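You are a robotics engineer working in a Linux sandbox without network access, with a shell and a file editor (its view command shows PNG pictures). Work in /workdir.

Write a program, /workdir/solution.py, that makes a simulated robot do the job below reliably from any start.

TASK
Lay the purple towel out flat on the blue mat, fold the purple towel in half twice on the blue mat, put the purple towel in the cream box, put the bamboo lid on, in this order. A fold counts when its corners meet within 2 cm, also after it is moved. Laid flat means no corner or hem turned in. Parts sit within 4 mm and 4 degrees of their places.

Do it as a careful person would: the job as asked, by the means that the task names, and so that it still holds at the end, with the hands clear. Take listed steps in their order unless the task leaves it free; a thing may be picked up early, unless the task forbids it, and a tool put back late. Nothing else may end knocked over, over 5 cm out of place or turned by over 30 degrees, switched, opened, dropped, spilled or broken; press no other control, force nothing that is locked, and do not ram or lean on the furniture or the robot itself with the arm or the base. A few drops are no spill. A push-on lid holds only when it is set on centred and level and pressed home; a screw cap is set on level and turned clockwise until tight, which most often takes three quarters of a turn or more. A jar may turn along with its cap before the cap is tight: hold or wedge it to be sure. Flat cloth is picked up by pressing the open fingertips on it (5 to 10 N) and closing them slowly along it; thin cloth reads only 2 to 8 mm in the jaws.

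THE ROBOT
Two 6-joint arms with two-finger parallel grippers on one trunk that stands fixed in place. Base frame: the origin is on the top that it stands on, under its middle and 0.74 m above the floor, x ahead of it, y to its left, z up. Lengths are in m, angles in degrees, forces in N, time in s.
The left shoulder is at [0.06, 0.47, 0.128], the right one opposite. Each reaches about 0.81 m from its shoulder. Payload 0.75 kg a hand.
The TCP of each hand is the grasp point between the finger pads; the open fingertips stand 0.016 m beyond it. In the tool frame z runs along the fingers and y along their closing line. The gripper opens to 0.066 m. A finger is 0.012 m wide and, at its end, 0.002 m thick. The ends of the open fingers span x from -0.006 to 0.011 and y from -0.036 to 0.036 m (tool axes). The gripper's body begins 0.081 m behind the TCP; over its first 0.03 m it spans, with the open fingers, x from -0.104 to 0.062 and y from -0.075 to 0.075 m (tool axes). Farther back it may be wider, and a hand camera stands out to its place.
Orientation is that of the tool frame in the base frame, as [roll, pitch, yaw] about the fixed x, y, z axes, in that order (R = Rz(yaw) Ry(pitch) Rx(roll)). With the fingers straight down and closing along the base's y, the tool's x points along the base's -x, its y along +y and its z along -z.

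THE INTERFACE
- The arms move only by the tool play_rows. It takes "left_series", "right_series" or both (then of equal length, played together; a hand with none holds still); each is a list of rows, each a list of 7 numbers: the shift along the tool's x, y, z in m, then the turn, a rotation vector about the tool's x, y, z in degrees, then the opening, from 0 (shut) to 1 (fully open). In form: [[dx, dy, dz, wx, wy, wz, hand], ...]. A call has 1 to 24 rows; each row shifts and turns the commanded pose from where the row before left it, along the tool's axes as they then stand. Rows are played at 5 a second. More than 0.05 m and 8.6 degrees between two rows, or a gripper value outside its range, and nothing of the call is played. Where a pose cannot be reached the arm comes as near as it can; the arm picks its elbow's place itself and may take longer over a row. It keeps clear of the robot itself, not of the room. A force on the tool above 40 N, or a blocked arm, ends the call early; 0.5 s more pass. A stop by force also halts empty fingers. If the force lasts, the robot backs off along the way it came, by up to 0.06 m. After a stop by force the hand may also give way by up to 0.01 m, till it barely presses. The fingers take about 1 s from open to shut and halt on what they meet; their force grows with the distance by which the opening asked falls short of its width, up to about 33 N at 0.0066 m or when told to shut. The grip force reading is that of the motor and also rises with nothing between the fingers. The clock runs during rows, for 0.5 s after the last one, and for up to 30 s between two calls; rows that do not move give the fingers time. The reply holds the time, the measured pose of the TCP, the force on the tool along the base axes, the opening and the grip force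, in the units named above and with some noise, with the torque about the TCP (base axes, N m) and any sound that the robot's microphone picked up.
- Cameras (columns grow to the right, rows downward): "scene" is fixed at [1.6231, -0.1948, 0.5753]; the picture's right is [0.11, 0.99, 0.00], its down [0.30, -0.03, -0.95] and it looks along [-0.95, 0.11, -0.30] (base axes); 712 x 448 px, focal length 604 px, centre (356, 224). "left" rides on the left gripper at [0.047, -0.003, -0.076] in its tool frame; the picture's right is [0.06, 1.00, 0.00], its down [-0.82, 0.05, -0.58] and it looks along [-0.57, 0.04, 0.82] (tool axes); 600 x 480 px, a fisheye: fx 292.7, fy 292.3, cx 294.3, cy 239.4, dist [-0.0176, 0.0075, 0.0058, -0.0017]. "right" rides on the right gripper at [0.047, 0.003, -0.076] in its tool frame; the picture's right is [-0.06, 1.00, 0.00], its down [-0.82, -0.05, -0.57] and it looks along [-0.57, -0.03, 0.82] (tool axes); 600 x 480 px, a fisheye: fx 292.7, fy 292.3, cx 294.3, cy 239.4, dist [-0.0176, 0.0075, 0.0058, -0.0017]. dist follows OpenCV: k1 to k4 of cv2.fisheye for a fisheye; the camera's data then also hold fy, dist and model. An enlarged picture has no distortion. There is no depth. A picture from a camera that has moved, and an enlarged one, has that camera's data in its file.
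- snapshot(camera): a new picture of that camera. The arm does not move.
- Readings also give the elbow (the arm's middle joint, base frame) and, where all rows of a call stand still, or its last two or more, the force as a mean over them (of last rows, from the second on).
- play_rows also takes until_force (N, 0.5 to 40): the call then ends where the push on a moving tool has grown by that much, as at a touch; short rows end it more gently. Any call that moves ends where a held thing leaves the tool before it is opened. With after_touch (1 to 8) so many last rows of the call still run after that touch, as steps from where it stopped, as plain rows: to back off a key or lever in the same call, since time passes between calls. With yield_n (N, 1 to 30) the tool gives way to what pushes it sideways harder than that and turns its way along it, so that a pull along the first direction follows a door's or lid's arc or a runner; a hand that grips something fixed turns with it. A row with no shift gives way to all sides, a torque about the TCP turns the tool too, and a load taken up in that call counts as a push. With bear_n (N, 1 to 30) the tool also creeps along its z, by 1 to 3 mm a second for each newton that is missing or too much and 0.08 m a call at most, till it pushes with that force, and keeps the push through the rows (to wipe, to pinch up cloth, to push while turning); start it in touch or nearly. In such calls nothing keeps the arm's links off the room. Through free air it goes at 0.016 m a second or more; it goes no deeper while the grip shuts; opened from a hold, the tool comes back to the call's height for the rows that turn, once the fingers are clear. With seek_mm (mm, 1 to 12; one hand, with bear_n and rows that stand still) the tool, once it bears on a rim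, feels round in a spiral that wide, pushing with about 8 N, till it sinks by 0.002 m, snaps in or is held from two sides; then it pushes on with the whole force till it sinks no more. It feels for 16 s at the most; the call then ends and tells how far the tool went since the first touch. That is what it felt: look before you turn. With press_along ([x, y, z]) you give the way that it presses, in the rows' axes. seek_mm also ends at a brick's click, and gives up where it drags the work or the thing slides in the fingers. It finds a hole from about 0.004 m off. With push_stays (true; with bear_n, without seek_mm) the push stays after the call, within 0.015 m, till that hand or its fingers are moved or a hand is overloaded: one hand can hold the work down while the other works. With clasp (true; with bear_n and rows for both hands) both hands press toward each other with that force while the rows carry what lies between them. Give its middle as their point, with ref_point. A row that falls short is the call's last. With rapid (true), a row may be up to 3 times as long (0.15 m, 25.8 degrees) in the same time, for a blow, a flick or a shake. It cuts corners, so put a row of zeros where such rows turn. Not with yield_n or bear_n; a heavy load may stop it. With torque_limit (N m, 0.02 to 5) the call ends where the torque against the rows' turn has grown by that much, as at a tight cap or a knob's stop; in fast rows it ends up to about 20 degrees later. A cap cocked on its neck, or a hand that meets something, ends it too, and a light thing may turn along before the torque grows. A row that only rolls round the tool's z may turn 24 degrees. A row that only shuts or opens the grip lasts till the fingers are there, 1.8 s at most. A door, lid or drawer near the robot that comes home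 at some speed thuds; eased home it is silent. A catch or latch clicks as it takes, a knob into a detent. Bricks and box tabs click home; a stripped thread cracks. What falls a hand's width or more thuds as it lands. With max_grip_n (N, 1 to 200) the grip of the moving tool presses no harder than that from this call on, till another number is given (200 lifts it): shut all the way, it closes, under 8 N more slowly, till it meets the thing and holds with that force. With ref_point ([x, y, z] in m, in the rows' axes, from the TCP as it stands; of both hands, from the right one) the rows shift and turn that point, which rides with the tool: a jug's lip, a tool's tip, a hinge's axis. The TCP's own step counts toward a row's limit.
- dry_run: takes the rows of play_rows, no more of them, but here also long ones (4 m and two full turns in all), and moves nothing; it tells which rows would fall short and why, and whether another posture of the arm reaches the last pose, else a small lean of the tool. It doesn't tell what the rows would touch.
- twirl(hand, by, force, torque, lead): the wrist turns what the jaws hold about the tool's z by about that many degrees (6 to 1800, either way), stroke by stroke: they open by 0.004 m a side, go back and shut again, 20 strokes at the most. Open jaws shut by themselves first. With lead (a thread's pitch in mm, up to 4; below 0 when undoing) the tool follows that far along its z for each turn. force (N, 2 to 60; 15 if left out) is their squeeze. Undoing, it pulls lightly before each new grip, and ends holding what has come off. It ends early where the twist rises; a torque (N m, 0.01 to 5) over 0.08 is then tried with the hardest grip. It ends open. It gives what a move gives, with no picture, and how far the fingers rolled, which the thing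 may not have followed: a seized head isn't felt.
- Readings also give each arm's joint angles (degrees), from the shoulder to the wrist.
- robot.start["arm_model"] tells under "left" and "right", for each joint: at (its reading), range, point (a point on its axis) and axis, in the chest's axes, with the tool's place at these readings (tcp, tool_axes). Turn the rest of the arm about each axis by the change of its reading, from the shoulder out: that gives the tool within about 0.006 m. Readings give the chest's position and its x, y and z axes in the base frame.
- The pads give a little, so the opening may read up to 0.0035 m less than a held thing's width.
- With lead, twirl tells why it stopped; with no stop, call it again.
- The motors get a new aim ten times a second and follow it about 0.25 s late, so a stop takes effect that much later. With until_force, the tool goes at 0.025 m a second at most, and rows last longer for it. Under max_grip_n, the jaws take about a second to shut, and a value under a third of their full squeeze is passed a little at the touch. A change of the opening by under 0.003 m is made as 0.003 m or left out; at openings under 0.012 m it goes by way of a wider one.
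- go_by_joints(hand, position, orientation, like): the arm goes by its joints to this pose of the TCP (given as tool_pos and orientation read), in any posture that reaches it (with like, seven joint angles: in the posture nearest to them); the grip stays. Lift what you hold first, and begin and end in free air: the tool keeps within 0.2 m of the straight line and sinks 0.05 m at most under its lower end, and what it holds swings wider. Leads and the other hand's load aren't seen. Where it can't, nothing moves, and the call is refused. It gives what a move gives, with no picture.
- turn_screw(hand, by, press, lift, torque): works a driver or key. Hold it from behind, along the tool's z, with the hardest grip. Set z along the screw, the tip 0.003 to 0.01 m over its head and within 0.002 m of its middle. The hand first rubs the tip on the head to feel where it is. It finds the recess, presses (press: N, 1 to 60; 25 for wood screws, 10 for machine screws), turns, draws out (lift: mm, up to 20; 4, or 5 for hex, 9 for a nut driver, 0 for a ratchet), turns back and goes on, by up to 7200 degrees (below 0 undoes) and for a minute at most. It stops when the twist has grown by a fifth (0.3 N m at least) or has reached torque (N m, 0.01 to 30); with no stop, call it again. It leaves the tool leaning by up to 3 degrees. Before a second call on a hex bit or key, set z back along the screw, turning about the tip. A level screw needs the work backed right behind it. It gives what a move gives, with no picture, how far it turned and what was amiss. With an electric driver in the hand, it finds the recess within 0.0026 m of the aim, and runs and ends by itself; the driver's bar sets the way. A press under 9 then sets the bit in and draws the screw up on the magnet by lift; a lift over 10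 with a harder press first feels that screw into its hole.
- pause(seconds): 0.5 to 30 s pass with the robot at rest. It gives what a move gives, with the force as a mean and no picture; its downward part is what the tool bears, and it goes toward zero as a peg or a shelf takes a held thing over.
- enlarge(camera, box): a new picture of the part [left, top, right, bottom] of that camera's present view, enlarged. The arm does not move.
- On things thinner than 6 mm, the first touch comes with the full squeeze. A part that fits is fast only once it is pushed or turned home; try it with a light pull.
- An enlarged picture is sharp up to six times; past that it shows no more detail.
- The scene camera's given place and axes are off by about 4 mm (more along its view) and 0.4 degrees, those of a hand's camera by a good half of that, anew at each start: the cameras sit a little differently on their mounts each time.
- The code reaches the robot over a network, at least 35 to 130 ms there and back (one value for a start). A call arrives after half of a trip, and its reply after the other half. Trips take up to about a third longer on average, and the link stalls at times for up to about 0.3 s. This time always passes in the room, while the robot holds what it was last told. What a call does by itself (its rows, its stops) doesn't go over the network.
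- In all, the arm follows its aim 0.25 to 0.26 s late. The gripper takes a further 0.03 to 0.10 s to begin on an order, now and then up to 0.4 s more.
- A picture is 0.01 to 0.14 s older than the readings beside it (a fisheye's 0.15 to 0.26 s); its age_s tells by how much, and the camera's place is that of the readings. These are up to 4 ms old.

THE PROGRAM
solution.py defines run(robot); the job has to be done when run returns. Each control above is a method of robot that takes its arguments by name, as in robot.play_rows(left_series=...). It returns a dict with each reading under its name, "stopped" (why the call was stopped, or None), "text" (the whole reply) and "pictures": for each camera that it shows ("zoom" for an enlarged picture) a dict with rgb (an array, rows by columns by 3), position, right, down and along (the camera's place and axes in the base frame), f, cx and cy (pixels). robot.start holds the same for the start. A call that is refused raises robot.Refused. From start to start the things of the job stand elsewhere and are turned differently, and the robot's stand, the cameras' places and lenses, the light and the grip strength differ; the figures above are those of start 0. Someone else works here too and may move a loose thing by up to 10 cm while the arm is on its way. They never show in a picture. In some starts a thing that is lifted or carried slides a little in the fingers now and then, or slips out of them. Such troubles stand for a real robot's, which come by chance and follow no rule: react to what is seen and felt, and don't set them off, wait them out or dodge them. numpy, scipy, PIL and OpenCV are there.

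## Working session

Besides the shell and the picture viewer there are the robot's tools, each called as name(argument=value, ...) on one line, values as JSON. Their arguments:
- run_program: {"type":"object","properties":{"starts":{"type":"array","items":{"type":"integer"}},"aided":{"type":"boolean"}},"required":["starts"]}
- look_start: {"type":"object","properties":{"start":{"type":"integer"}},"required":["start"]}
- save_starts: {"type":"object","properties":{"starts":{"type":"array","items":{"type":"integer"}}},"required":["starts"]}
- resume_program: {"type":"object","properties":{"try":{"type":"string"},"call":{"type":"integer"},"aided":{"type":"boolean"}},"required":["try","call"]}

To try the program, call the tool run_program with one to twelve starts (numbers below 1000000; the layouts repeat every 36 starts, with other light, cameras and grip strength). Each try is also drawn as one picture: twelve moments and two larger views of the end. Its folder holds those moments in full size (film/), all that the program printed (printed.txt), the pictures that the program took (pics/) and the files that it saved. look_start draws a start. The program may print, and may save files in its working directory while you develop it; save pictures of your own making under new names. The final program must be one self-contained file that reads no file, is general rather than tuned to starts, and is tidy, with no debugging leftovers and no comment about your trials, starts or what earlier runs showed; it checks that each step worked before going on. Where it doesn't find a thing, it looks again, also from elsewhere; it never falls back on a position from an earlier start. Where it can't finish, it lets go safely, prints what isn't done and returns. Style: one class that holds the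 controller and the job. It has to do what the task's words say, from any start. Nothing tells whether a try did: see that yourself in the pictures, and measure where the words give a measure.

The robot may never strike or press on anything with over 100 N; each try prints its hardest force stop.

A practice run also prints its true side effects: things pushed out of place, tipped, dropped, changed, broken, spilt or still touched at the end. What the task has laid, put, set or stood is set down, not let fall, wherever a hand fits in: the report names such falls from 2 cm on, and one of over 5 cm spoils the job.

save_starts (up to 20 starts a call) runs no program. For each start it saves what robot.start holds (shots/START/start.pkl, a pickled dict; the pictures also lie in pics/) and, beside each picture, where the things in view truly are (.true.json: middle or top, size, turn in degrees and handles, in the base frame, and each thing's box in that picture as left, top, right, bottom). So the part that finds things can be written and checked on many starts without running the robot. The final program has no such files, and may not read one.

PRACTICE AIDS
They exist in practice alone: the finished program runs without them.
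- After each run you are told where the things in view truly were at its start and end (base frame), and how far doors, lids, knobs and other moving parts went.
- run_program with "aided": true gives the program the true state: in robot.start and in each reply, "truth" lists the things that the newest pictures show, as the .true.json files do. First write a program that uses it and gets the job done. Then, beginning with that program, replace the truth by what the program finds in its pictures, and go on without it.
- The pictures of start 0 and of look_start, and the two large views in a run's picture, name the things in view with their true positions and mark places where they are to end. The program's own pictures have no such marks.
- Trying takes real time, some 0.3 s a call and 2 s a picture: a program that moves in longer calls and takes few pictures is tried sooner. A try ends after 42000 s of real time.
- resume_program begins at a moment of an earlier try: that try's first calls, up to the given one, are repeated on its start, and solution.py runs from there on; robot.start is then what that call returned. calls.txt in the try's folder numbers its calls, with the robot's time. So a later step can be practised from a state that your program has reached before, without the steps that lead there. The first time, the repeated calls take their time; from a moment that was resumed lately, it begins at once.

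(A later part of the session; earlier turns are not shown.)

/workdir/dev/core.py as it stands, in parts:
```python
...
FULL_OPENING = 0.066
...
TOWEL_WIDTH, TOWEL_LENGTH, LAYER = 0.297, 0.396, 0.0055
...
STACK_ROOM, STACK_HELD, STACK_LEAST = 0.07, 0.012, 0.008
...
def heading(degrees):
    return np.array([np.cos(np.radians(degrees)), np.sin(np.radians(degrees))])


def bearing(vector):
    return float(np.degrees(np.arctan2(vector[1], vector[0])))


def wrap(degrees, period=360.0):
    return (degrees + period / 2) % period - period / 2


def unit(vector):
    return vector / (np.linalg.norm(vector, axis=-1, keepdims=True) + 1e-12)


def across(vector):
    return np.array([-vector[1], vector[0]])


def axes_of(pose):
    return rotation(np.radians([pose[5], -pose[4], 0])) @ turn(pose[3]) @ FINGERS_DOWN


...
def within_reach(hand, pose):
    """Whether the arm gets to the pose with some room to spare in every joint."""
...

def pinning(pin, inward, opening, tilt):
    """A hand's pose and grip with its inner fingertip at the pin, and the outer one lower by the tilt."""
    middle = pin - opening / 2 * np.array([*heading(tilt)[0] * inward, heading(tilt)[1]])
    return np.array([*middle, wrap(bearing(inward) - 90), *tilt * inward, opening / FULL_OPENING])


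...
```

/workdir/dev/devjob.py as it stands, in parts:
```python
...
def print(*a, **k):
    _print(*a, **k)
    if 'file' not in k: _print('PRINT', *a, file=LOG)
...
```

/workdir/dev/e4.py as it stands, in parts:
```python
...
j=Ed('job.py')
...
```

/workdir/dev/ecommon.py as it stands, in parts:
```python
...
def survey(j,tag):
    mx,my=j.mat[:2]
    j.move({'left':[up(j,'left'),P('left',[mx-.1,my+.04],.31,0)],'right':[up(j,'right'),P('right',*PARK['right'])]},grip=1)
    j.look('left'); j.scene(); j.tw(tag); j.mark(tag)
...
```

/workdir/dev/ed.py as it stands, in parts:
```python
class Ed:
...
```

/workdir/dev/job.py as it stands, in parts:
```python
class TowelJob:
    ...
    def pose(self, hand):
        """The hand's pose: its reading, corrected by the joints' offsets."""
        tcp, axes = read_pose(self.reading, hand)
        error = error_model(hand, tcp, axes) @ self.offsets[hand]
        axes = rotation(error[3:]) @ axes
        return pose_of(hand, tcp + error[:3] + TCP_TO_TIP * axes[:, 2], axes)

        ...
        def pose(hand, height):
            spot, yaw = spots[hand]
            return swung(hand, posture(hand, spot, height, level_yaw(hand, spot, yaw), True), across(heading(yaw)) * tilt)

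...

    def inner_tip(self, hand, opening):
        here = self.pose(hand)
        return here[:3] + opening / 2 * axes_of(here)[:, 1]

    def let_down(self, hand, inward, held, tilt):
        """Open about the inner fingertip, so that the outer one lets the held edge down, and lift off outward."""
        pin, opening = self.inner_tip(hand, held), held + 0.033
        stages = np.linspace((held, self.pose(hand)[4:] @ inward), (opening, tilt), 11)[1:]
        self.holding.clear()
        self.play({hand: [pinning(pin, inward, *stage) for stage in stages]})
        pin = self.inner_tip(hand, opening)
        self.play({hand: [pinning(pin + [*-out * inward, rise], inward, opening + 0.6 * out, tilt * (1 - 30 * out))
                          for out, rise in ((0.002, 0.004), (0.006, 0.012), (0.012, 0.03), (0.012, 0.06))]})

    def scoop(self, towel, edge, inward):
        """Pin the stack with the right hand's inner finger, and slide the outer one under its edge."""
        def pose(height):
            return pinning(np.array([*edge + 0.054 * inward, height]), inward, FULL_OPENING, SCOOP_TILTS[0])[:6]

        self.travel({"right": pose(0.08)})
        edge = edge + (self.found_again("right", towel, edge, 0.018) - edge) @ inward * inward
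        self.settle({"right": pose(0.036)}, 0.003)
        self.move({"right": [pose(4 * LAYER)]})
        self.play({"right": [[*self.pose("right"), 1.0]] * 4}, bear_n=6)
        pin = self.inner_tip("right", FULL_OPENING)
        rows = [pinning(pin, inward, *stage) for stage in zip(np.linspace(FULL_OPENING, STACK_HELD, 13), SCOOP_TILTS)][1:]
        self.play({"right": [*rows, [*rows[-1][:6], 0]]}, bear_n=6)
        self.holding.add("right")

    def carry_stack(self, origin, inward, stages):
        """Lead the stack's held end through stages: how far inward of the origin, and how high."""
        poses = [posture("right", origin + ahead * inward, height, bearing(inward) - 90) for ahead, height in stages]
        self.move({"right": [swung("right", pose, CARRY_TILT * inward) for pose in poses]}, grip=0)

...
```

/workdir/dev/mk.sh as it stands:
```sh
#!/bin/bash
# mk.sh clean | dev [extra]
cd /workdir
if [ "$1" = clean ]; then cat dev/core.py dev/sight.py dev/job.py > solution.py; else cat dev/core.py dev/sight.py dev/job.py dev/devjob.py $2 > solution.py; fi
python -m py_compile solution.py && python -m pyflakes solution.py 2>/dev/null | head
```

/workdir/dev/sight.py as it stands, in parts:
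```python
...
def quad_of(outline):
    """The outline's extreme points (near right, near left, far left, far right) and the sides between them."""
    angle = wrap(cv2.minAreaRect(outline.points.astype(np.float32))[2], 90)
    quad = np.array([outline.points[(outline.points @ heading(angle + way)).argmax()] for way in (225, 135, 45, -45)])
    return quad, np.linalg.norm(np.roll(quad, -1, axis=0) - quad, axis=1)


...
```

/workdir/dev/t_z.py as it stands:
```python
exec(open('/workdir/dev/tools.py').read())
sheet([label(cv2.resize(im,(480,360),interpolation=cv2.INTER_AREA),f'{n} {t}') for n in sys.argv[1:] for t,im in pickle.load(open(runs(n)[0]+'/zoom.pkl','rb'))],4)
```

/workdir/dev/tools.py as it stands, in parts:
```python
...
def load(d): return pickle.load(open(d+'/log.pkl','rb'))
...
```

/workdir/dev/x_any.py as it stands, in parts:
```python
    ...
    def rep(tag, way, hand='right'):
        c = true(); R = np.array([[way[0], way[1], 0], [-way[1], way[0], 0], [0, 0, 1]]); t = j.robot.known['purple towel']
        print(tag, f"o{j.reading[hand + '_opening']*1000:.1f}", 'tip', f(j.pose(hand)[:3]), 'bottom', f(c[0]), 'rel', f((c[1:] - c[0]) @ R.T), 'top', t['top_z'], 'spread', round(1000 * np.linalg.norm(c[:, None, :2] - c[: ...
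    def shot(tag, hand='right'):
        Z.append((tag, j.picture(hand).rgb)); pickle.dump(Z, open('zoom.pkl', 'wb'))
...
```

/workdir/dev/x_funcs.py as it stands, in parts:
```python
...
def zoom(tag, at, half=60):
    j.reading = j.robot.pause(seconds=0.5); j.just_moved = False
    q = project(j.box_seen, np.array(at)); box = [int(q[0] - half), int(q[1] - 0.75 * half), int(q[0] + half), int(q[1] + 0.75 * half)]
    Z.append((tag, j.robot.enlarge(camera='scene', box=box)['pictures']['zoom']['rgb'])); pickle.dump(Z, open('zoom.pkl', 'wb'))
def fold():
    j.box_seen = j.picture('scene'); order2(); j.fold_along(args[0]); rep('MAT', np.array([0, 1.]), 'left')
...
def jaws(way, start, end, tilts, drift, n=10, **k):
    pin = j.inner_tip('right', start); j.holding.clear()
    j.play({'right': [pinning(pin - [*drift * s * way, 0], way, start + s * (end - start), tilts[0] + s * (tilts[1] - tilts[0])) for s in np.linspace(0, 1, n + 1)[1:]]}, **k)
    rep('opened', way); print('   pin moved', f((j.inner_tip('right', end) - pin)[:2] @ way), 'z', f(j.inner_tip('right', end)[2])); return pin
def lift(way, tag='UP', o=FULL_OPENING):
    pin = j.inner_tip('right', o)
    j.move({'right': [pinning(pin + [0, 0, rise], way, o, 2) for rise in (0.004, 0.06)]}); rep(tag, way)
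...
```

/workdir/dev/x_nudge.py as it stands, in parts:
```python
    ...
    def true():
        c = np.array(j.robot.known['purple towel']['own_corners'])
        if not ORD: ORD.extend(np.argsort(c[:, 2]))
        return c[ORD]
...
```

resume_program(try="059_start40", call=104, aided=true)

```text
start 40: the program ran to its end; ended at 219 s after 61 calls; force stops 0; side effects: none; picture: runs/080_start40/film.png
truly, at the start (base frame, m): purple towel middle [0.405, 0.376, 0.025], its own corners [[0.391, 0.3, 0.003], [0.507, 0.388, 0.012], [0.3, 0.451, 0.003], [0.422, 0.284, 0.046]], 21% lying open; blue mat top [0.385, 0.055, 0.0], turned 90.0 degrees; cream box top [0.357, -0.284, 0.005], turned 78.0 degrees; cream box middle [0.357, -0.284, 0.028], turned 78.0 degrees; bamboo lid middle [0.386, -0.536, 0.017], turned 90.0 degrees; mirror pan middle [0.319, 0.25, -0.172], turned 90.0 degrees; lamp cover board middle [0.245, 0.25, -0.187], turned 90.0 degrees; tube lamp body middle [0.245, -0.055, -0.144], turned 90.0 degrees
truly, at the end (base frame, m): purple towel middle [0.263, -0.028, 0.014], its own corners [[0.208, -0.143, 0.007], [0.206, -0.129, 0.015], [0.21, -0.121, 0.021], [0.2, -0.132, 0.004]], 26% lying open; blue mat top [0.385, 0.055, 0.0], turned 90.0 degrees; cream box top [0.357, -0.282, 0.005], turned 77.0 degrees; cream box middle [0.357, -0.282, 0.028], turned 77.0 degrees; bamboo lid middle [0.386, -0.536, 0.017], turned 90.0 degrees; tube lamp body middle [0.245, -0.055, -0.144], turned 90.0 degrees; plug-in lamp tube middle [0.292, -0.3, -0.177], turned 90.0 degrees; plug-in lamp tube middle [0.292, -0.355, -0.177], turned 90.0 degrees; mirror pan middle [0.319, 0.25, -0.172], turned 90.0 degrees; lamp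 cover board middle [0.245, 0.25, -0.187], turned 90.0 degrees; dust extractor housing middle [0.242, -0.055, -0.318], turned 90.0 degrees; lamp tube board middle [0.245, -0.36, -0.183], turned 90.0 degrees; plug-in lamp tube middle [0.292, -0.41, -0.177], turned 90.0 degrees
VARIANT ['059_start40/states/104_fold_along', "fold(); way=carry(shots=True,boxed=False); pin=jaws(way,STACK_HELD,FULL_OPENING,(21,7),0.006); at=[*pin[:2],0.03]; zoom('open',at); lift(way); zoom('up',at)\nsmooth(way,pin,floor=0); zoom('smooth',at); smooth(way,pin,ahead=0.025,floor=0); zoom('smooth2',at)\n"]
MAT o66.0 tip [296 -1 43] bottom [210 -81 4] rel [[-9 1 6] [-12 -2 11] [-1 -9 18]] top 0.029 spread 13
scooped o12.9 tip [262 -37 9] bottom [228 -66 5] rel [[4 9 11] [2 6 17] [21 6 39]] top 0.046 spread 22
hanging o11.2 tip [262 42 228] bottom [228 16 220] rel [[3 8 9] [0 7 16] [13 7 39]] top 0.261 spread 15
laid o10.4 tip [253 -42 36] bottom [217 -66 32] rel [[6 11 13] [6 8 19] [23 8 39]] top 0.072 spread 24
opened o66.0 tip [248 -79 29] bottom [204 -105 4] rel [[-8 -7 5] [6 -1 13] [20 -3 18]] top 0.052 spread 28
   pin moved -10 z 33
UP o66.0 tip [246 -78 83] bottom [204 -105 4] rel [[-8 -6 5] [6 -1 13] [20 -3 18]] top 0.052 spread 28
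pressed o11.6 tip [261 2 34] bottom [204 -105 4] rel [[-8 -6 5] [6 -1 13] [20 -3 18]] top 0.052 spread 28
opened o64.9 tip [252 -26 12] bottom [205 -116 4] rel [[-8 -10 8] [6 -5 16] [20 -6 20]] top 0.047 spread 28
   pin moved -3 z 13
SMOOTH o66.0 tip [252 -34 54] bottom [202 -120 4] rel [[-8 -10 3] [5 -5 12] [16 -6 17]] top 0.047 spread 25
pressed o11.9 tip [262 -14 32] bottom [202 -120 4] rel [[-8 -10 3] [5 -5 12] [16 -6 17]] top 0.047 spread 25
opened o64.4 tip [254 -42 13] bottom [202 -129 4] rel [[-9 -10 8] [5 -6 16] [15 -9 20]] top 0.042 spread 24
   pin moved -2 z 13
SMOOTH o66.0 tip [250 -49 53] bottom [200 -132 4] rel [[-9 -10 3] [4 -5 11] [13 -8 17]] top 0.042 spread 22
```

```bash
cd /workdir/dev; python t_z.py 80; ls /workdir/runs/080_start40
```

```text
calls.txt
film
film.png
log.pkl
log.txt
notes.pkl
pics
printed.txt
solution.py
states
zoom.pkl
```

View /workdir/view/a.png

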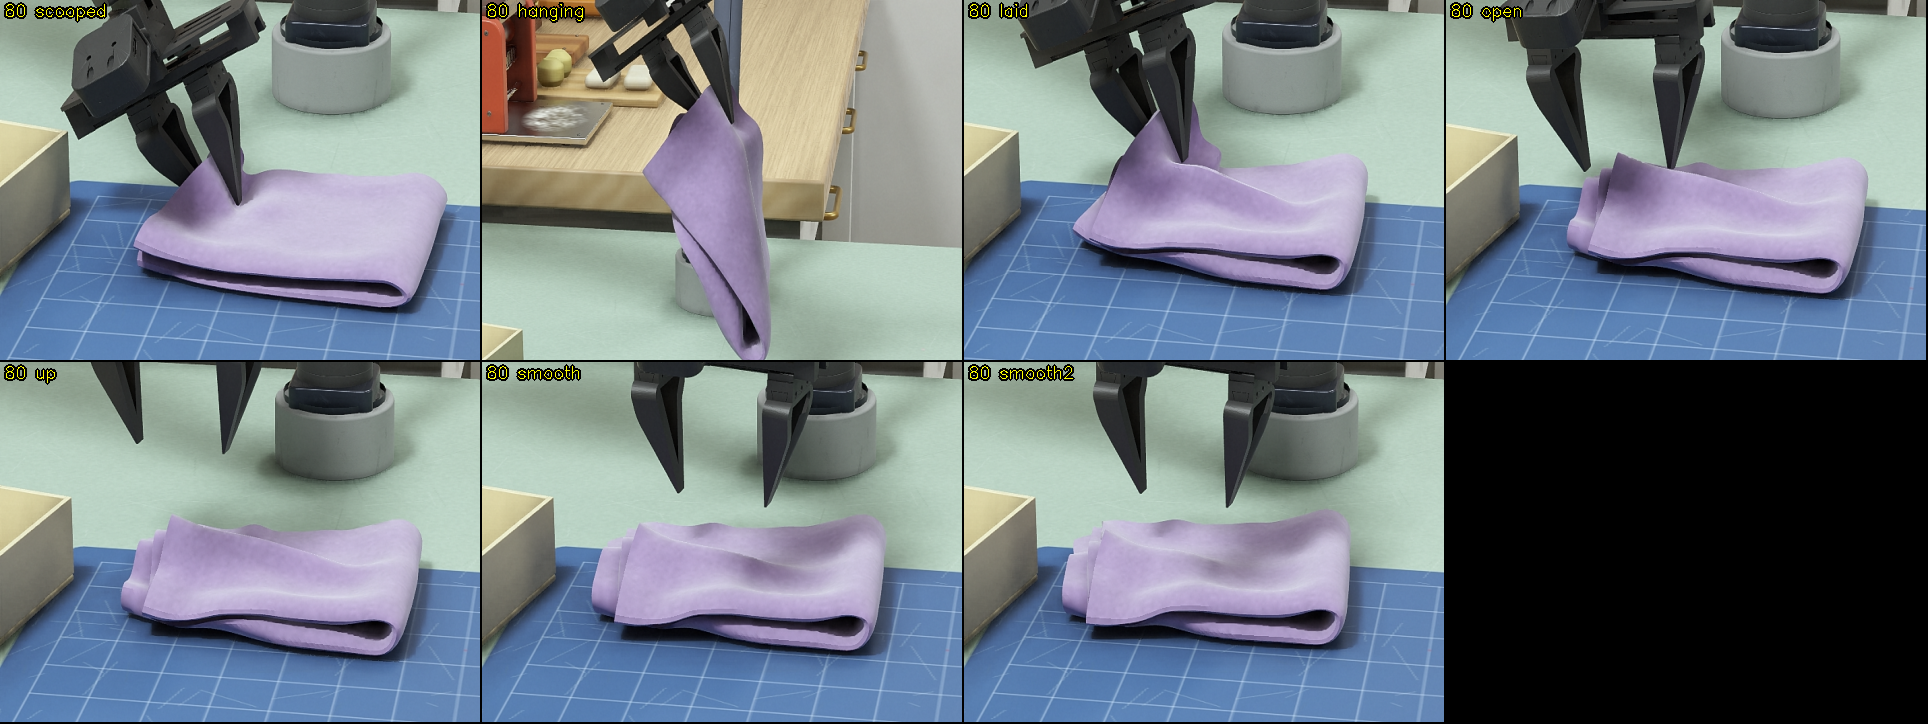

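```bash
cd /workdir/dev; wc -c x_*.py; cat x_nudge.py | cut -c1-260 | head -50; echo; cat x_stack_body.py | cut -c1-260 | head -60
```

```text
 1344 x_any.py
 3623 x_body.py
 3104 x_body_closed.py
 2967 x_body_ridge.py
 1520 x_box.py
 1197 x_diag.py
 2275 x_fold.py
 2681 x_funcs.py
 1032 x_head.py
   74 x_lid.py
 1457 x_nudge.py
  865 x_stack.py
 3905 x_stack_body.py
 1673 x_stuck.py
27717 total

def experiment(j):
    global CAP
    CAP = 2000
    st, a = pickle.load(open('/workdir/runs/059_start42/states/162_put_in_box.pkl', 'rb')); vars(j).update(st); j.mat_doubt = np.zeros((6, 6))
    j.box_seen = j.picture('scene'); towel = a[0]
    ORD = []; f = lambda a: str((np.asarray(a) * 1000).round().astype(int).tolist()).replace(', ', ' ')
    def true():
        c = np.array(j.robot.known['purple towel']['own_corners'])
        if not ORD: ORD.extend(np.argsort(c[:, 2]))
        return c[ORD]
    def report(tag):
        c = true()
        print(tag, 'tip', f(j.pose('right')[:3]), 'F', j.reading['right_contact_force'], 'bottom', f(c[0]), 'rel', f(c[1:] - c[0]), 'mid', f(j.robot.known['purple towel']['centre']), 'spread', round(1000 * np.linalg.norm(c[:, None, :2] - c[:, :2], axis=-1).max
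    def drag(spot, way, top, yaw, force, tag):
        j.travel({'right': posture('right', spot, top + 0.025, yaw)}, 0)
        j.settle({'right': posture('right', spot, top + 0.004, yaw)}); report(tag + ' over')
        j.play({'right': [[*j.pose('right'), 0]] * 4}, bear_n=force); report(tag + ' pressed')
        here = j.pose('right')
        j.play({'right': [[*(here + [*share * way, 0, 0, 0, 0]), 0] for share in (0.2, 0.4, 0.6, 0.8, 1, 1)]}, bear_n=force); report(tag + ' drawn')
        j.move({'right': [j.pose('right') + [0, 0, 0.03, 0, 0, 0]]}); report(tag + ' up')
    exec(open('/workdir/dev/x_body.py').read(), globals() | locals())

near_right, near_left, far_left, far_right = quad = quad_of(towel)[0]
inward = unit(near_left + far_left - near_right - far_right)
H = P['hand']
if H == 'left': inward, near_right, far_right = -inward, near_left, far_left
yaw = wrap(bearing(inward) - 90, 180)
Z = []; ORD = []
def YAW(way): return wrap(bearing(way) - 90) if H == 'right' else wrap(bearing(way) - 90, 180)
def report(name, look=False):
    if look: j.look(H, False)
    c = np.array(j.robot.known['purple towel']['own_corners'])
    if not ORD: ORD.extend(np.argsort(c[:, 2]))
    c = c[ORD]; f = lambda a: str((a * 1000).round().astype(int).tolist()).replace(', ', ' ')
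    say('RESULT', k, name, 'o', round(j.reading[H + '_opening'] * 1000, 1), 'tip', f(j.pose(H)[:3]), 'bottom', f(c[0]), 'rel', f(c[1:] - c[0]))
    return c
def zoom(name, cam=H):
    report(name)
    if P['pics']:
        j.reading = j.robot.pause(seconds=0.5); j.just_moved = False
        if cam == 'scene':
            q = project(SC, np.array([*j.pose(H)[:2] + 0.06 * inward, max(j.pose(H)[2] - 0.09, 0.05)])); box = [int(q[0] - 75), int(q[1] - 60), int(q[0] + 75), int(q[1] + 60)]
        else: box = [110, 20, 490, 324]
        Z.append((f"{k} {name} o{j.reading[H + '_opening']*1000:.0f}", j.robot.enlarge(camera=cam, box=box)['pictures']['zoom']['rgb']))
        pickle.dump(Z, open('zoom.pkl', 'wb'))

def at(inner, z, t, w, inward=inward):
    """pose with the inner fingertip at this place"""
    return np.array([*(inner - w / 2 * np.cos(np.radians(t)) * inward), z - w / 2 * np.sin(np.radians(t)), YAW(inward), *(t * inward)])
w0, t0 = P['w'], P['t']
inner = near_right + P['inset'] * unit(far_right - near_right) + (w0 * np.cos(np.radians(t0)) - P['out']) * inward
g = w0 / FULL_OPENING
j.travel({H: at(inner, 0.08, t0, w0)}, g)
near = outline_of([j.look(H)], 0.018); sh = shift_between(towel, near, inner - 0.05 * inward); say('shift', sh); inner = inner + (sh @ inward) * inward
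j.settle({H: at(inner, 0.036, t0, w0)}, 0.003)
j.move({H: [at(inner, 0.022, t0, w0)]})
j.play({H: [[*j.pose(H), g]] * 4}, bear_n=P['f'])
report('pressed')
now = j.pose(H); z0 = now[2] + w0 / 2 * np.sin(np.radians(t0)); inner0 = now[:2] + w0 / 2 * np.cos(np.radians(t0)) * inward
rows = []
for w in np.arange(w0, 0.0119, -P['dw'])[1:]:
    t = min(np.degrees(np.arcsin(min(1, w0 * np.sin(np.radians(t0)) / w))), P['t2'])
    s = (w0 - w) / (w0 - 0.012)
    rows.append([*at(inner0 + s * P['slide'] * inward, z0 - P['deep'] + s * P['rise'], t, w), w / FULL_OPENING])
rows.append([*rows[-1][:6], 0])
opt = dict(bear_n=P['f']) if P['bear'] else {}
j.play({H: rows}, **opt); zoom('pinched')
j.holding.add(H)
spot = j.pose(H)[:2]; tl = P['carry']
def held(p, z, way, tl): return swung(H, posture(H, p, z, YAW(way)), way * tl)
j.move({H: [held(spot + a * inward, z, inward, tl) for a, z in ((0.0, 0.04), (0.02, 0.08), (0.07, 0.16), (0.07, 0.25))]}, grip=0)
report('lifted')
if P['place'] and j.reading[H + '_opening'] > 0.007:
    way, mid = (-heading(j.box[3]), j.box[:2]) if H == 'right' else (inward, quad.mean(0))
    lat = (0.071 - P['inset']) * 0.55
    for part in [P['stages']]:
        j.move({H: [held(mid + lat * across(way) + a * way, z, way, tl) for a, z in part]}, step=P['step']); report('stage')
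    zoom('low')
    j.holding.clear()
    now = j.pose(H); say('RESULT pose', r3(now)); out = axes_of(now)[:, 1]; out = out * -np.sign(out[:2] @ way)
    j.play({H: [[*(now + [*(w - 0.012) / 2 * out * P['follow'], 0, 0, 0]), w / FULL_OPENING] for w in np.linspace(0.012, P['open'], 7)[1:]]})
    zoom('open')
```

```bash
cd /workdir/runs; for d in *; do if grep -q "VARIANT" $d/printed.txt 2>/dev/null; then echo "$d: $(grep VARIANT $d/printed.txt | head -1 | cut -c1-230)"; fi; done | tail -40; ls | tr '\n' ' '
```

```text
055_start15: VARIANT {}
056_start15: VARIANT {}
057_start15: VARIANT {}
058_start15: VARIANT {}
060_start42: VARIANT {'side': 0.035, 'mid': 0.018}
061_start42: VARIANT {'f': 2}
062_start42: VARIANT {'side': 0.025, 'mid': 0.025, 'rot': -12, 'f': 4}
063_start42: VARIANT {}
064_start42: VARIANT {'laying': [[-0.025, 0.068], [-0.036, 0.05], [-0.038, 0.022]]}
066_start42: VARIANT {}
067_start44: VARIANT ['065_start44/states/190_release_stack', "rep('start',way); shot('start'); opening(); shot('open'); leave([(0,0,.003,.066,2),(0,0,.01,.066,2)]); up()"]
068_start44: VARIANT ['065_start44/states/190_release_stack', "rep('start',way); press(); opening(bear_n=5); shot('open'); leave([(0,0,.004,.066,7),(0,0,.008,.066,7)]+[(o,0,.008,.066-o,7) for o in (.008,.016,.024,.032,.04,.048)]); up()"]
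069_start44: VARIANT ['065_start44/states/190_release_stack', "rep('start',way); press(); opening(.04,14,bear_n=5); shot('open'); leave([(.002,0,.004,.042,14),(.006,0,.012,.046,12),(.012,0,.03,.05,8)],.04); up()"]
070_start44: VARIANT ['065_start44/states/190_release_stack', "rep('start',way); opening(.044,13); shot('open'); leave([(.002,0,.004,.046,13),(.006,0,.012,.05,11),(.012,0,.03,.052,8)],.044); up()"]
071_start46: VARIANT ['065_start46/states/184_release_stack', "rep('start',way); shot('start'); press(); opening(.04,14,bear_n=5); shot('open'); leave([(.002,0,.004,.042,14),(.006,0,.012,.046,12),(.012,0,.03,.05,8)],.04); up()"]
072_start46: VARIANT ['065_start46/states/184_release_stack', "rep('start',way); opening(.044,13); shot('open'); leave([(.002,0,.004,.046,13),(.006,0,.012,.05,11),(.012,0,.03,.052,8)],.044); up()"]
073_start46: VARIANT ['065_start46/states/184_release_stack', "rep('start',way); opening(); shot('open'); leave([(0,0,.003,.066,2),(0,0,.01,.066,2)]); up()"]
074_start40: VARIANT ['059_start40/states/104_fold_along', 'fold2(0.05, 0.036, (0.04,0))']
075_start40: VARIANT ['059_start40/states/104_fold_along', 'fold2(0.035)']
076_start40: VARIANT ['059_start40/states/104_fold_along', 'fold2(0.022, 0.036, (0.04,0))']
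078_start40: VARIANT ['059_start40/states/104_fold_along', "j.box_seen=j.picture('scene'); order2(); j.fold_along(args[0]); rep('turned',np.array([0,1.]),'left')\non_mat(shots=True); on_mat()\ntowel=j.survey(4*LAYER); print(j.progress(towel,1)
079_start40: VARIANT ['059_start40/states/104_fold_along', "fold(); way=carry(shots=True,boxed=False); pin=jaws(way,STACK_HELD,FULL_OPENING,(21,7),0.006); at=[*pin[:2],0.03]; zoom('open',at); lift(way); zoom('up',at)\nsmooth(way,pin,floor=0); 
080_start40: VARIANT ['059_start40/states/104_fold_along', "fold(); way=carry(shots=True,boxed=False); pin=jaws(way,STACK_HELD,FULL_OPENING,(21,7),0.006); at=[*pin[:2],0.03]; zoom('open',at); lift(way); zoom('up',at)\nsmooth(way,pin,floor=0); 
003_start0 004_start0 004_start3 004_start5 005_start0 005_start1 005_start2 005_start3 005_start4 005_start5 005_start6 005_start9 006_start0 006_start1 006_start2 006_start3 006_start4 006_start5 007_start0 007_start1 007_start2 007_start3 008_start0 008_start1 008_start2 008_start3 008_start4 008_start5 009_start5 010_start5 011_start10 011_start11 011_start12 011_start13 011_start14 011_start15 011_start16 011_start17 012_start18 012_start19 012_start20 012_start21 013_start10 013_start13 013_start15 013_start16 013_start18 013_start21 013_start22 013_start23 014_start24 014_start25 014_start26 014_start27 014_start28 014_start29 015_start30 015_start31 015_start32 015_start33 016_start33 017_start33 018_start33 019_start33 020_start33 021_start33 022_start33 023_start33 024_start33 025_start33 026_start33 027_start33 028_start33 029_start33 030_start33 031_start33 032_start33 033_start33 034_start33 035_start33 036_start33 037_start33 038_start33 039_start33 040_start33 041_start33 042_start33 043_start33 044_start33 045_start33 046_start34 046_start35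 046_start7 046_start8 047_start8 048_start8 049_start8 050_start8 051_start10 051_start15 051_start34 051_start35 052_start15 053_start36 053_start37 053_start38 053_start39 054_start15 055_start15 056_start15 057_start15 058_start15 059_start40 059_start41 059_start42 059_start43 060_start42 061_start42 062_start42 063_start42 064_start42 065_start44 065_start45 065_start46 065_start47 066_start42 067_start44 068_start44 069_start44 070_start44 071_start46 072_start46 073_start46 074_start40 075_start40 076_start40 077_start48 077_start49 077_start50 077_start51 078_start40 079_start40 080_start40 
```

```bash
cd /workdir/dev; cat >> x_funcs.py <<'E'
HEM = [(0.05, 0.2), (0.05, 0.135), (0.035, 0.105), (0.0, 0.075), (-0.022, 0.055), (-0.03, 0.042), (-0.027, 0.024)]
def hem(inset=0.095, shots=True, laying=HEM, boxed=False):
    towel = j.survey(4 * LAYER); near_right, near_left, far_left, far_right = quad_of(towel)[0]
    inward = unit(far_left + far_right - near_right - near_left); edge = near_right + inset * unit(near_left - near_right); home = edge + 0.0715 * inward
    rep('BEFORE', inward)
    way, middle = (across(heading(j.box[3])), j.box[:2] + (0.095 - inset) * heading(j.box[3]) + 0.01 * across(heading(j.box[3]))) if boxed else (inward, home)
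    j.scoop(towel, edge, inward); rep('scooped', inward)
    if shots: zoom('scooped', [*edge + 0.05 * inward, 0.03])
    j.carry_stack(home, inward, [(-0.02, 0.055), (-0.005, 0.08), (0.03, 0.14), (0.03, 0.2)]); rep('hanging', inward)
    if shots: zoom('hanging', [*home + 0.03 * inward, 0.15], 70); shot('hanging')
    j.carry_stack(middle, way, laying[:4]); j.carry_stack(middle, way, laying[4:]); rep('laid', way)
    if shots and not boxed: zoom('laid', [*edge + 0.06 * inward, 0.03])
    return way
E
python - <<'E'
import json
json.dump([["059_start40/states/104_fold_along", "fold()\nfor inset in (0.095,0.075):\n way=hem(inset); pin=jaws(way,STACK_HELD,0.06,(21,9),0.006); at=[*pin[:2],0.03]; zoom('open',at); lift(way,o=0.06); zoom('up',at)\n"]],open('plan.json','w'))
exec(open('core.py').read())
for y in (-0.03,0.02,0.06,0.1):
  for yaw in (-90,90):
    print(y,yaw,[within_reach('right',np.array([x,y,z,yaw,t,0])) for x,z,t in ((0.235,0.08,19),(0.235,0.01,19),(0.26,0.01,28),(0.31,0.2,21))])
E
echo 0 > k.txt; ./mk.sh dev dev/x_any.py
```

```text
-0.03 -90 [False, False, False, True]
-0.03 90 [True, True, True, True]
0.02 -90 [False, False, False, True]
0.02 90 [True, True, True, True]
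0.06 -90 [False, False, False, False]
0.06 90 [True, True, True, False]
0.1 -90 [False, False, False, False]
0.1 90 [False, True, True, False]
```

```bash
cd /workdir/dev; cp core.py core_v11.py; cp job.py job_v11.py; cp sight.py sight_v11.py; python - <<'E'
exec(open('ed.py').read())
e=Ed('core.py')
e.rep("wrap(bearing(inward) - 90), *tilt * inward","yaw_across(inward), *tilt * inward")
e.rep("def pinning(pin,",'''def yaw_across(way):
    """The yaw, ahead or to the left, at which the jaws close along this way."""
    return wrap(bearing(way) + 45, 180) + 45


def pinning(pin,''')
e=Ed('job.py')
e.rep('''    def inner_tip(self, hand, opening):
        here = self.pose(hand)
        return here[:3] + opening / 2 * axes_of(here)[:, 1]''','''    def inner_tip(self, hand, inward, opening):
        here = self.pose(hand)
        closing = axes_of(here)[:, 1]
        return here[:3] + opening / 2 * closing * np.sign(closing[:2] @ inward)''')
e.rep("self.inner_tip(hand, held)","self.inner_tip(hand, inward, held)")
e.rep("self.inner_tip(hand, opening)","self.inner_tip(hand, inward, opening)")
e.rep('self.inner_tip("right", FULL_OPENING)','self.inner_tip("right", inward, FULL_OPENING)')
e.rep("height, bearing(inward) - 90) for ahead","height, yaw_across(inward)) for ahead")
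s=open('x_funcs.py').read()
s=s.replace("j.inner_tip('right', ","j.inner_tip('right', way, ")
open('x_funcs.py','w').write(s)
E
cat ed.py; diff job.py job_v11.py | head -30; echo 0 > k.txt; ./mk.sh dev dev/x_any.py
```

```text
class Ed:
    def __init__(s,p): s.p='/workdir/dev/'+p; s.s=open(s.p).read()
    def rep(s,a,b):
        assert a in s.s, a
        s.s=s.s.replace(a,b); s.w()
    def between(s,a,b,new):
        i=s.s.index(a); j=s.s.index(b,i); s.s=s.s[:i]+new+s.s[j:]; s.w()
    def w(s): open(s.p,'w').write(s.s)
576c576
<     def inner_tip(self, hand, inward, opening):
---
>     def inner_tip(self, hand, opening):
578,579c578
<         closing = axes_of(here)[:, 1]
<         return here[:3] + opening / 2 * closing * np.sign(closing[:2] @ inward)
---
>         return here[:3] + opening / 2 * axes_of(here)[:, 1]
583c582
<         pin, opening = self.inner_tip(hand, inward, held), held + 0.033
---
>         pin, opening = self.inner_tip(hand, held), held + 0.033
587c586
<         pin = self.inner_tip(hand, inward, opening)
---
>         pin = self.inner_tip(hand, opening)
601c600
<         pin = self.inner_tip("right", inward, FULL_OPENING)
---
>         pin = self.inner_tip("right", FULL_OPENING)
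608c607
<         poses = [posture("right", origin + ahead * inward, height, yaw_across(inward)) for ahead, height in stages]
---
>         poses = [posture("right", origin + ahead * inward, height, bearing(inward) - 90) for ahead, height in stages]
```

resume_program(try="059_start40", call=104, aided=true)

```text
start 40: the program ran to its end; ended at 242 s after 83 calls; force stops 0; side effects: none; picture: runs/081_start40/film.png
truly, at the start (base frame, m): purple towel middle [0.405, 0.376, 0.025], its own corners [[0.391, 0.3, 0.003], [0.507, 0.388, 0.012], [0.3, 0.451, 0.003], [0.422, 0.284, 0.046]], 21% lying open; blue mat top [0.385, 0.055, 0.0], turned 90.0 degrees; cream box top [0.357, -0.284, 0.005], turned 78.0 degrees; cream box middle [0.357, -0.284, 0.028], turned 78.0 degrees; bamboo lid middle [0.386, -0.536, 0.017], turned 90.0 degrees; mirror pan middle [0.319, 0.25, -0.172], turned 90.0 degrees; lamp cover board middle [0.245, 0.25, -0.187], turned 90.0 degrees; tube lamp body middle [0.245, -0.055, -0.144], turned 90.0 degrees
truly, at the end (base frame, m): purple towel middle [0.284, -0.004, 0.016], its own corners [[0.209, -0.093, 0.009], [0.215, -0.098, 0.011], [0.214, -0.089, 0.024], [0.204, -0.079, 0.004]], 24% lying open; blue mat top [0.385, 0.055, 0.0], turned 90.0 degrees; cream box top [0.357, -0.284, 0.005], turned 78.0 degrees; cream box middle [0.357, -0.284, 0.028], turned 78.0 degrees; bamboo lid middle [0.386, -0.536, 0.017], turned 90.0 degrees; tube lamp body middle [0.245, -0.055, -0.144], turned 90.0 degrees; lamp cover board middle [0.245, 0.25, -0.187], turned 90.0 degrees; mirror pan middle [0.319, 0.25, -0.172], turned 90.0 degrees; plug-in lamp tube middle [0.292, -0.3, -0.177], turned 90.0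 degrees; dust extractor housing middle [0.242, -0.055, -0.318], turned 90.0 degrees; plug-in lamp tube middle [0.292, -0.355, -0.177], turned 90.0 degrees; lamp tube board middle [0.245, -0.36, -0.183], turned 90.0 degrees
VARIANT ['059_start40/states/104_fold_along', "fold()\nfor inset in (0.095,0.075):\n way=hem(inset); pin=jaws(way,STACK_HELD,0.06,(21,9),0.006); at=[*pin[:2],0.03]; zoom('open',at); lift(way,o=0.06); zoom('up',at)\n"]
MAT o66.0 tip [301 1 42] bottom [210 -81 4] rel [[-9 0 5] [-7 2 11] [1 -5 20]] top 0.029 spread 11
BEFORE o66.0 tip [216 -130 324] bottom [210 -81 4] rel [[0 -9 5] [-2 -7 11] [5 1 20]] top 0.029 spread 11
scooped o12.2 tip [277 16 10] bottom [217 -63 4] rel [[0 -13 12] [-2 -12 18] [7 -4 30]] top 0.053 spread 13
hanging o11.7 tip [337 11 177] bottom [262 -15 137] rel [[0 -16 4] [4 -21 16] [19 -46 43]] top 0.221 spread 50
laid o11.7 tip [266 15 32] bottom [207 -57 6] rel [[6 -13 5] [7 -16 13] [9 -6 30]] top 0.075 spread 17
opened o60.4 tip [233 13 22] bottom [209 -85 5] rel [[8 -9 4] [9 -12 9] [6 -1 20]] top 0.032 spread 14
   pin moved -9 z 27
UP o60.4 tip [233 14 73] bottom [209 -85 5] rel [[8 -9 4] [9 -12 9] [6 -1 20]] top 0.032 spread 14
BEFORE o66.0 tip [201 -125 319] bottom [209 -85 5] rel [[7 -10 4] [7 -13 9] [6 -1 20]] top 0.032 spread 14
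scooped o12.6 tip [266 -7 9] bottom [216 -63 3] rel [[2 -14 4] [3 -19 8] [4 -11 28]] top 0.05 spread 19
hanging o12.1 tip [328 -4 178] bottom [280 -45 142] rel [[-5 -16 14] [-4 -22 20] [4 -27 47]] top 0.218 spread 28
laid o12.1 tip [265 -10 32] bottom [212 -52 3] rel [[-2 -15 8] [0 -21 14] [4 -22 43]] top 0.073 spread 23
opened o59.8 tip [230 -15 23] bottom [204 -79 4] rel [[4 -14 5] [10 -20 7] [9 -11 20]] top 0.046 spread 22
   pin moved -11 z 27
UP o59.8 tip [231 -16 73] bottom [204 -79 4] rel [[4 -14 5] [10 -20 7] [9 -11 20]] top 0.046 spread 22
```

```bash
cd /workdir/dev; python t_z.py 81
```

```text
(no output)
```

View /workdir/view/a.png

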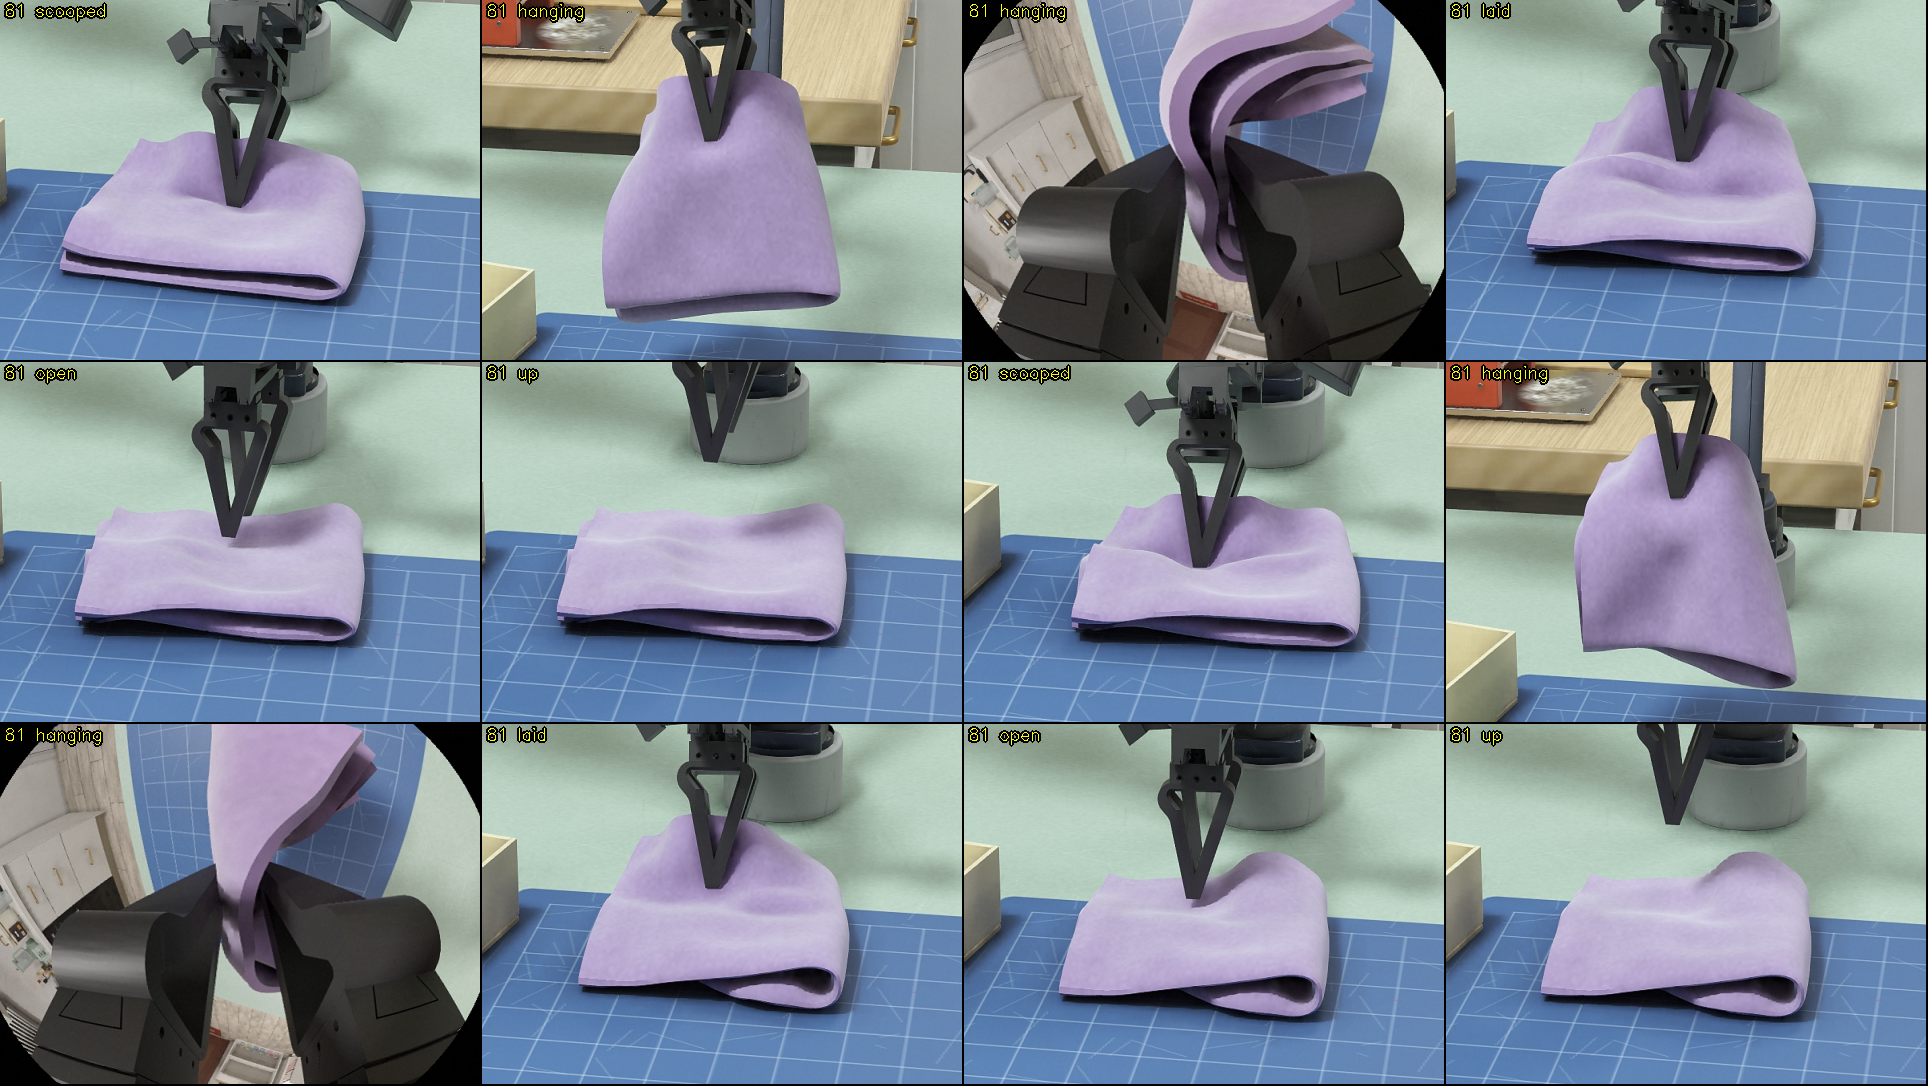

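```bash
cd /workdir/dev; python - <<'E'
exec(open('core.py').read())
import json,glob
rows=[]
for s in range(36):
    fs=glob.glob(f'/workdir/shots/{s}/**/*scene*.true.json',recursive=True)+glob.glob(f'/workdir/shots/{s}/*.true.json')
    T={}
    for f in fs:
        d=json.load(open(f)); d=d if isinstance(d,list) else d.get('things',d)
        for t in d: T.setdefault(t['name'],[]).append(t)
    if s==0: print(T['cream box'][0],T['blue mat'][0])
    b=[t for t in T['cream box']][0]; m=T['blue mat'][0]
    c=np.array(b.get('centre',b.get('top')))[:2]; yaw=wrap(b['yaw']-90,180); mc=m.get('centre',m.get('top'))
    out=[]
    for sgn,y0 in ((-1,0),(1,180)):
        way=sgn*across(heading(yaw))
        out.append(''.join('Y' if within_reach('right',np.array([*c+(a+0.012)*way,z,yaw+y0,*21*way])) else '.' for a,z in ((0.03,0.22),(0.05,0.135),(0,0.075),(-0.027,0.024))))
    corner=c-0.095*heading(yaw)+0.06*across(heading(yaw))
    out.append(within_reach('right',np.array([*corner-0.032*across(heading(yaw))-0.015*heading(yaw),0.117,yaw-90,0,0])))
    print(s,mc[:2],c.round(3),round(yaw),out)
E
```

```text
{'name': 'cream box', 'top': [0.322, -0.229, 0.005], 'size': [0.184, 0.234], 'yaw': 95.0} {'name': 'blue mat', 'top': [0.335, 0.105, 0.0], 'size': [0.46, 0.37], 'yaw': 90.0}
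0 [0.335, 0.105] [ 0.322 -0.229] 5 ['YYYY', 'YYY.', True]
1 [0.335, 0.155] [ 0.334 -0.176] 2 ['YYYY', 'YYYY', True]
2 [0.385, 0.155] [ 0.372 -0.181] 6 ['YYYY', 'YYY.', True]
3 [0.335, 0.055] [ 0.308 -0.28 ] 8 ['YYYY', 'YY..', True]
4 [0.385, 0.055] [ 0.357 -0.284] -12 ['YYYY', 'YYY.', True]
5 [0.335, 0.105] [ 0.285 -0.24 ] -6 ['YYYY', 'YYYY', True]
6 [0.385, 0.055] [ 0.319 -0.274] 19 ['YYYY', '...Y', True]
7 [0.385, 0.055] [ 0.325 -0.252] -6 ['YYYY', 'YYY.', True]
8 [0.335, 0.105] [ 0.334 -0.226] -4 ['YYYY', 'YYY.', True]
9 [0.385, 0.155] [ 0.367 -0.194] 3 ['YYYY', 'YYY.', True]
10 [0.335, 0.105] [ 0.286 -0.207] 19 ['YYYY', 'YY..', True]
11 [0.385, 0.055] [ 0.378 -0.266] -12 ['YYYY', 'YYY.', True]
12 [0.335, 0.105] [ 0.269 -0.245] 0 ['YYYY', 'YYY.', True]
13 [0.385, 0.155] [ 0.379 -0.181] 5 ['YYYY', 'YYY.', True]
14 [0.385, 0.055] [ 0.372 -0.27 ] 1 ['YYYY', 'YY..', True]
15 [0.385, 0.105] [ 0.316 -0.211] -24 ['YYYY', 'YYYY', False]
16 [0.385, 0.155] [ 0.332 -0.167] 16 ['YYYY', 'YY..', True]
17 [0.385, 0.055] [ 0.336 -0.264] 3 ['YYYY', 'YY..', True]
18 [0.385, 0.055] [ 0.379 -0.269] -6 ['YYYY', 'YYY.', True]
19 [0.385, 0.055] [ 0.355 -0.268] -7 ['YYYY', 'YYY.', True]
20 [0.385, 0.055] [ 0.327 -0.303] -1 ['YYYY', 'YY..', True]
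21 [0.385, 0.155] [ 0.336 -0.203] -1 ['YYYY', 'YYYY', True]
22 [0.385, 0.055] [ 0.38  -0.289] -5 ['YYYY', 'YY..', True]
23 [0.385, 0.055] [ 0.383 -0.289] 4 ['YYYY', 'YY..', True]
24 [0.385, 0.155] [ 0.344 -0.177] 1 ['YYYY', 'YYYY', True]
25 [0.385, 0.155] [ 0.355 -0.169] -1 ['YYYY', 'YYYY', True]
26 [0.385, 0.155] [ 0.373 -0.171] 0 ['YYYY', 'YYYY', True]
27 [0.385, 0.155] [ 0.32  -0.164] -11 ['YYYY', 'YYYY', False]
28 [0.385, 0.055] [ 0.32  -0.265] 7 ['YYYY', 'YY..', True]
29 [0.335, 0.105] [ 0.328 -0.22 ] -21 ['YYYY', 'YYYY', False]
30 [0.385, 0.155] [ 0.351 -0.185] -6 ['YYYY', 'YYYY', True]
31 [0.335, 0.105] [ 0.279 -0.221] -15 ['YYYY', 'YYYY', False]
32 [0.385, 0.155] [ 0.328 -0.163] -4 ['YYYY', 'YYYY', True]
33 [0.335, 0.105] [ 0.287 -0.227] -14 ['YYYY', 'YYYY', False]
34 [0.385, 0.055] [ 0.39  -0.293] -5 ['YYYY', 'YY..', True]
35 [0.385, 0.155] [ 0.385 -0.168] 23 ['YYYY', 'Y...', True]
```

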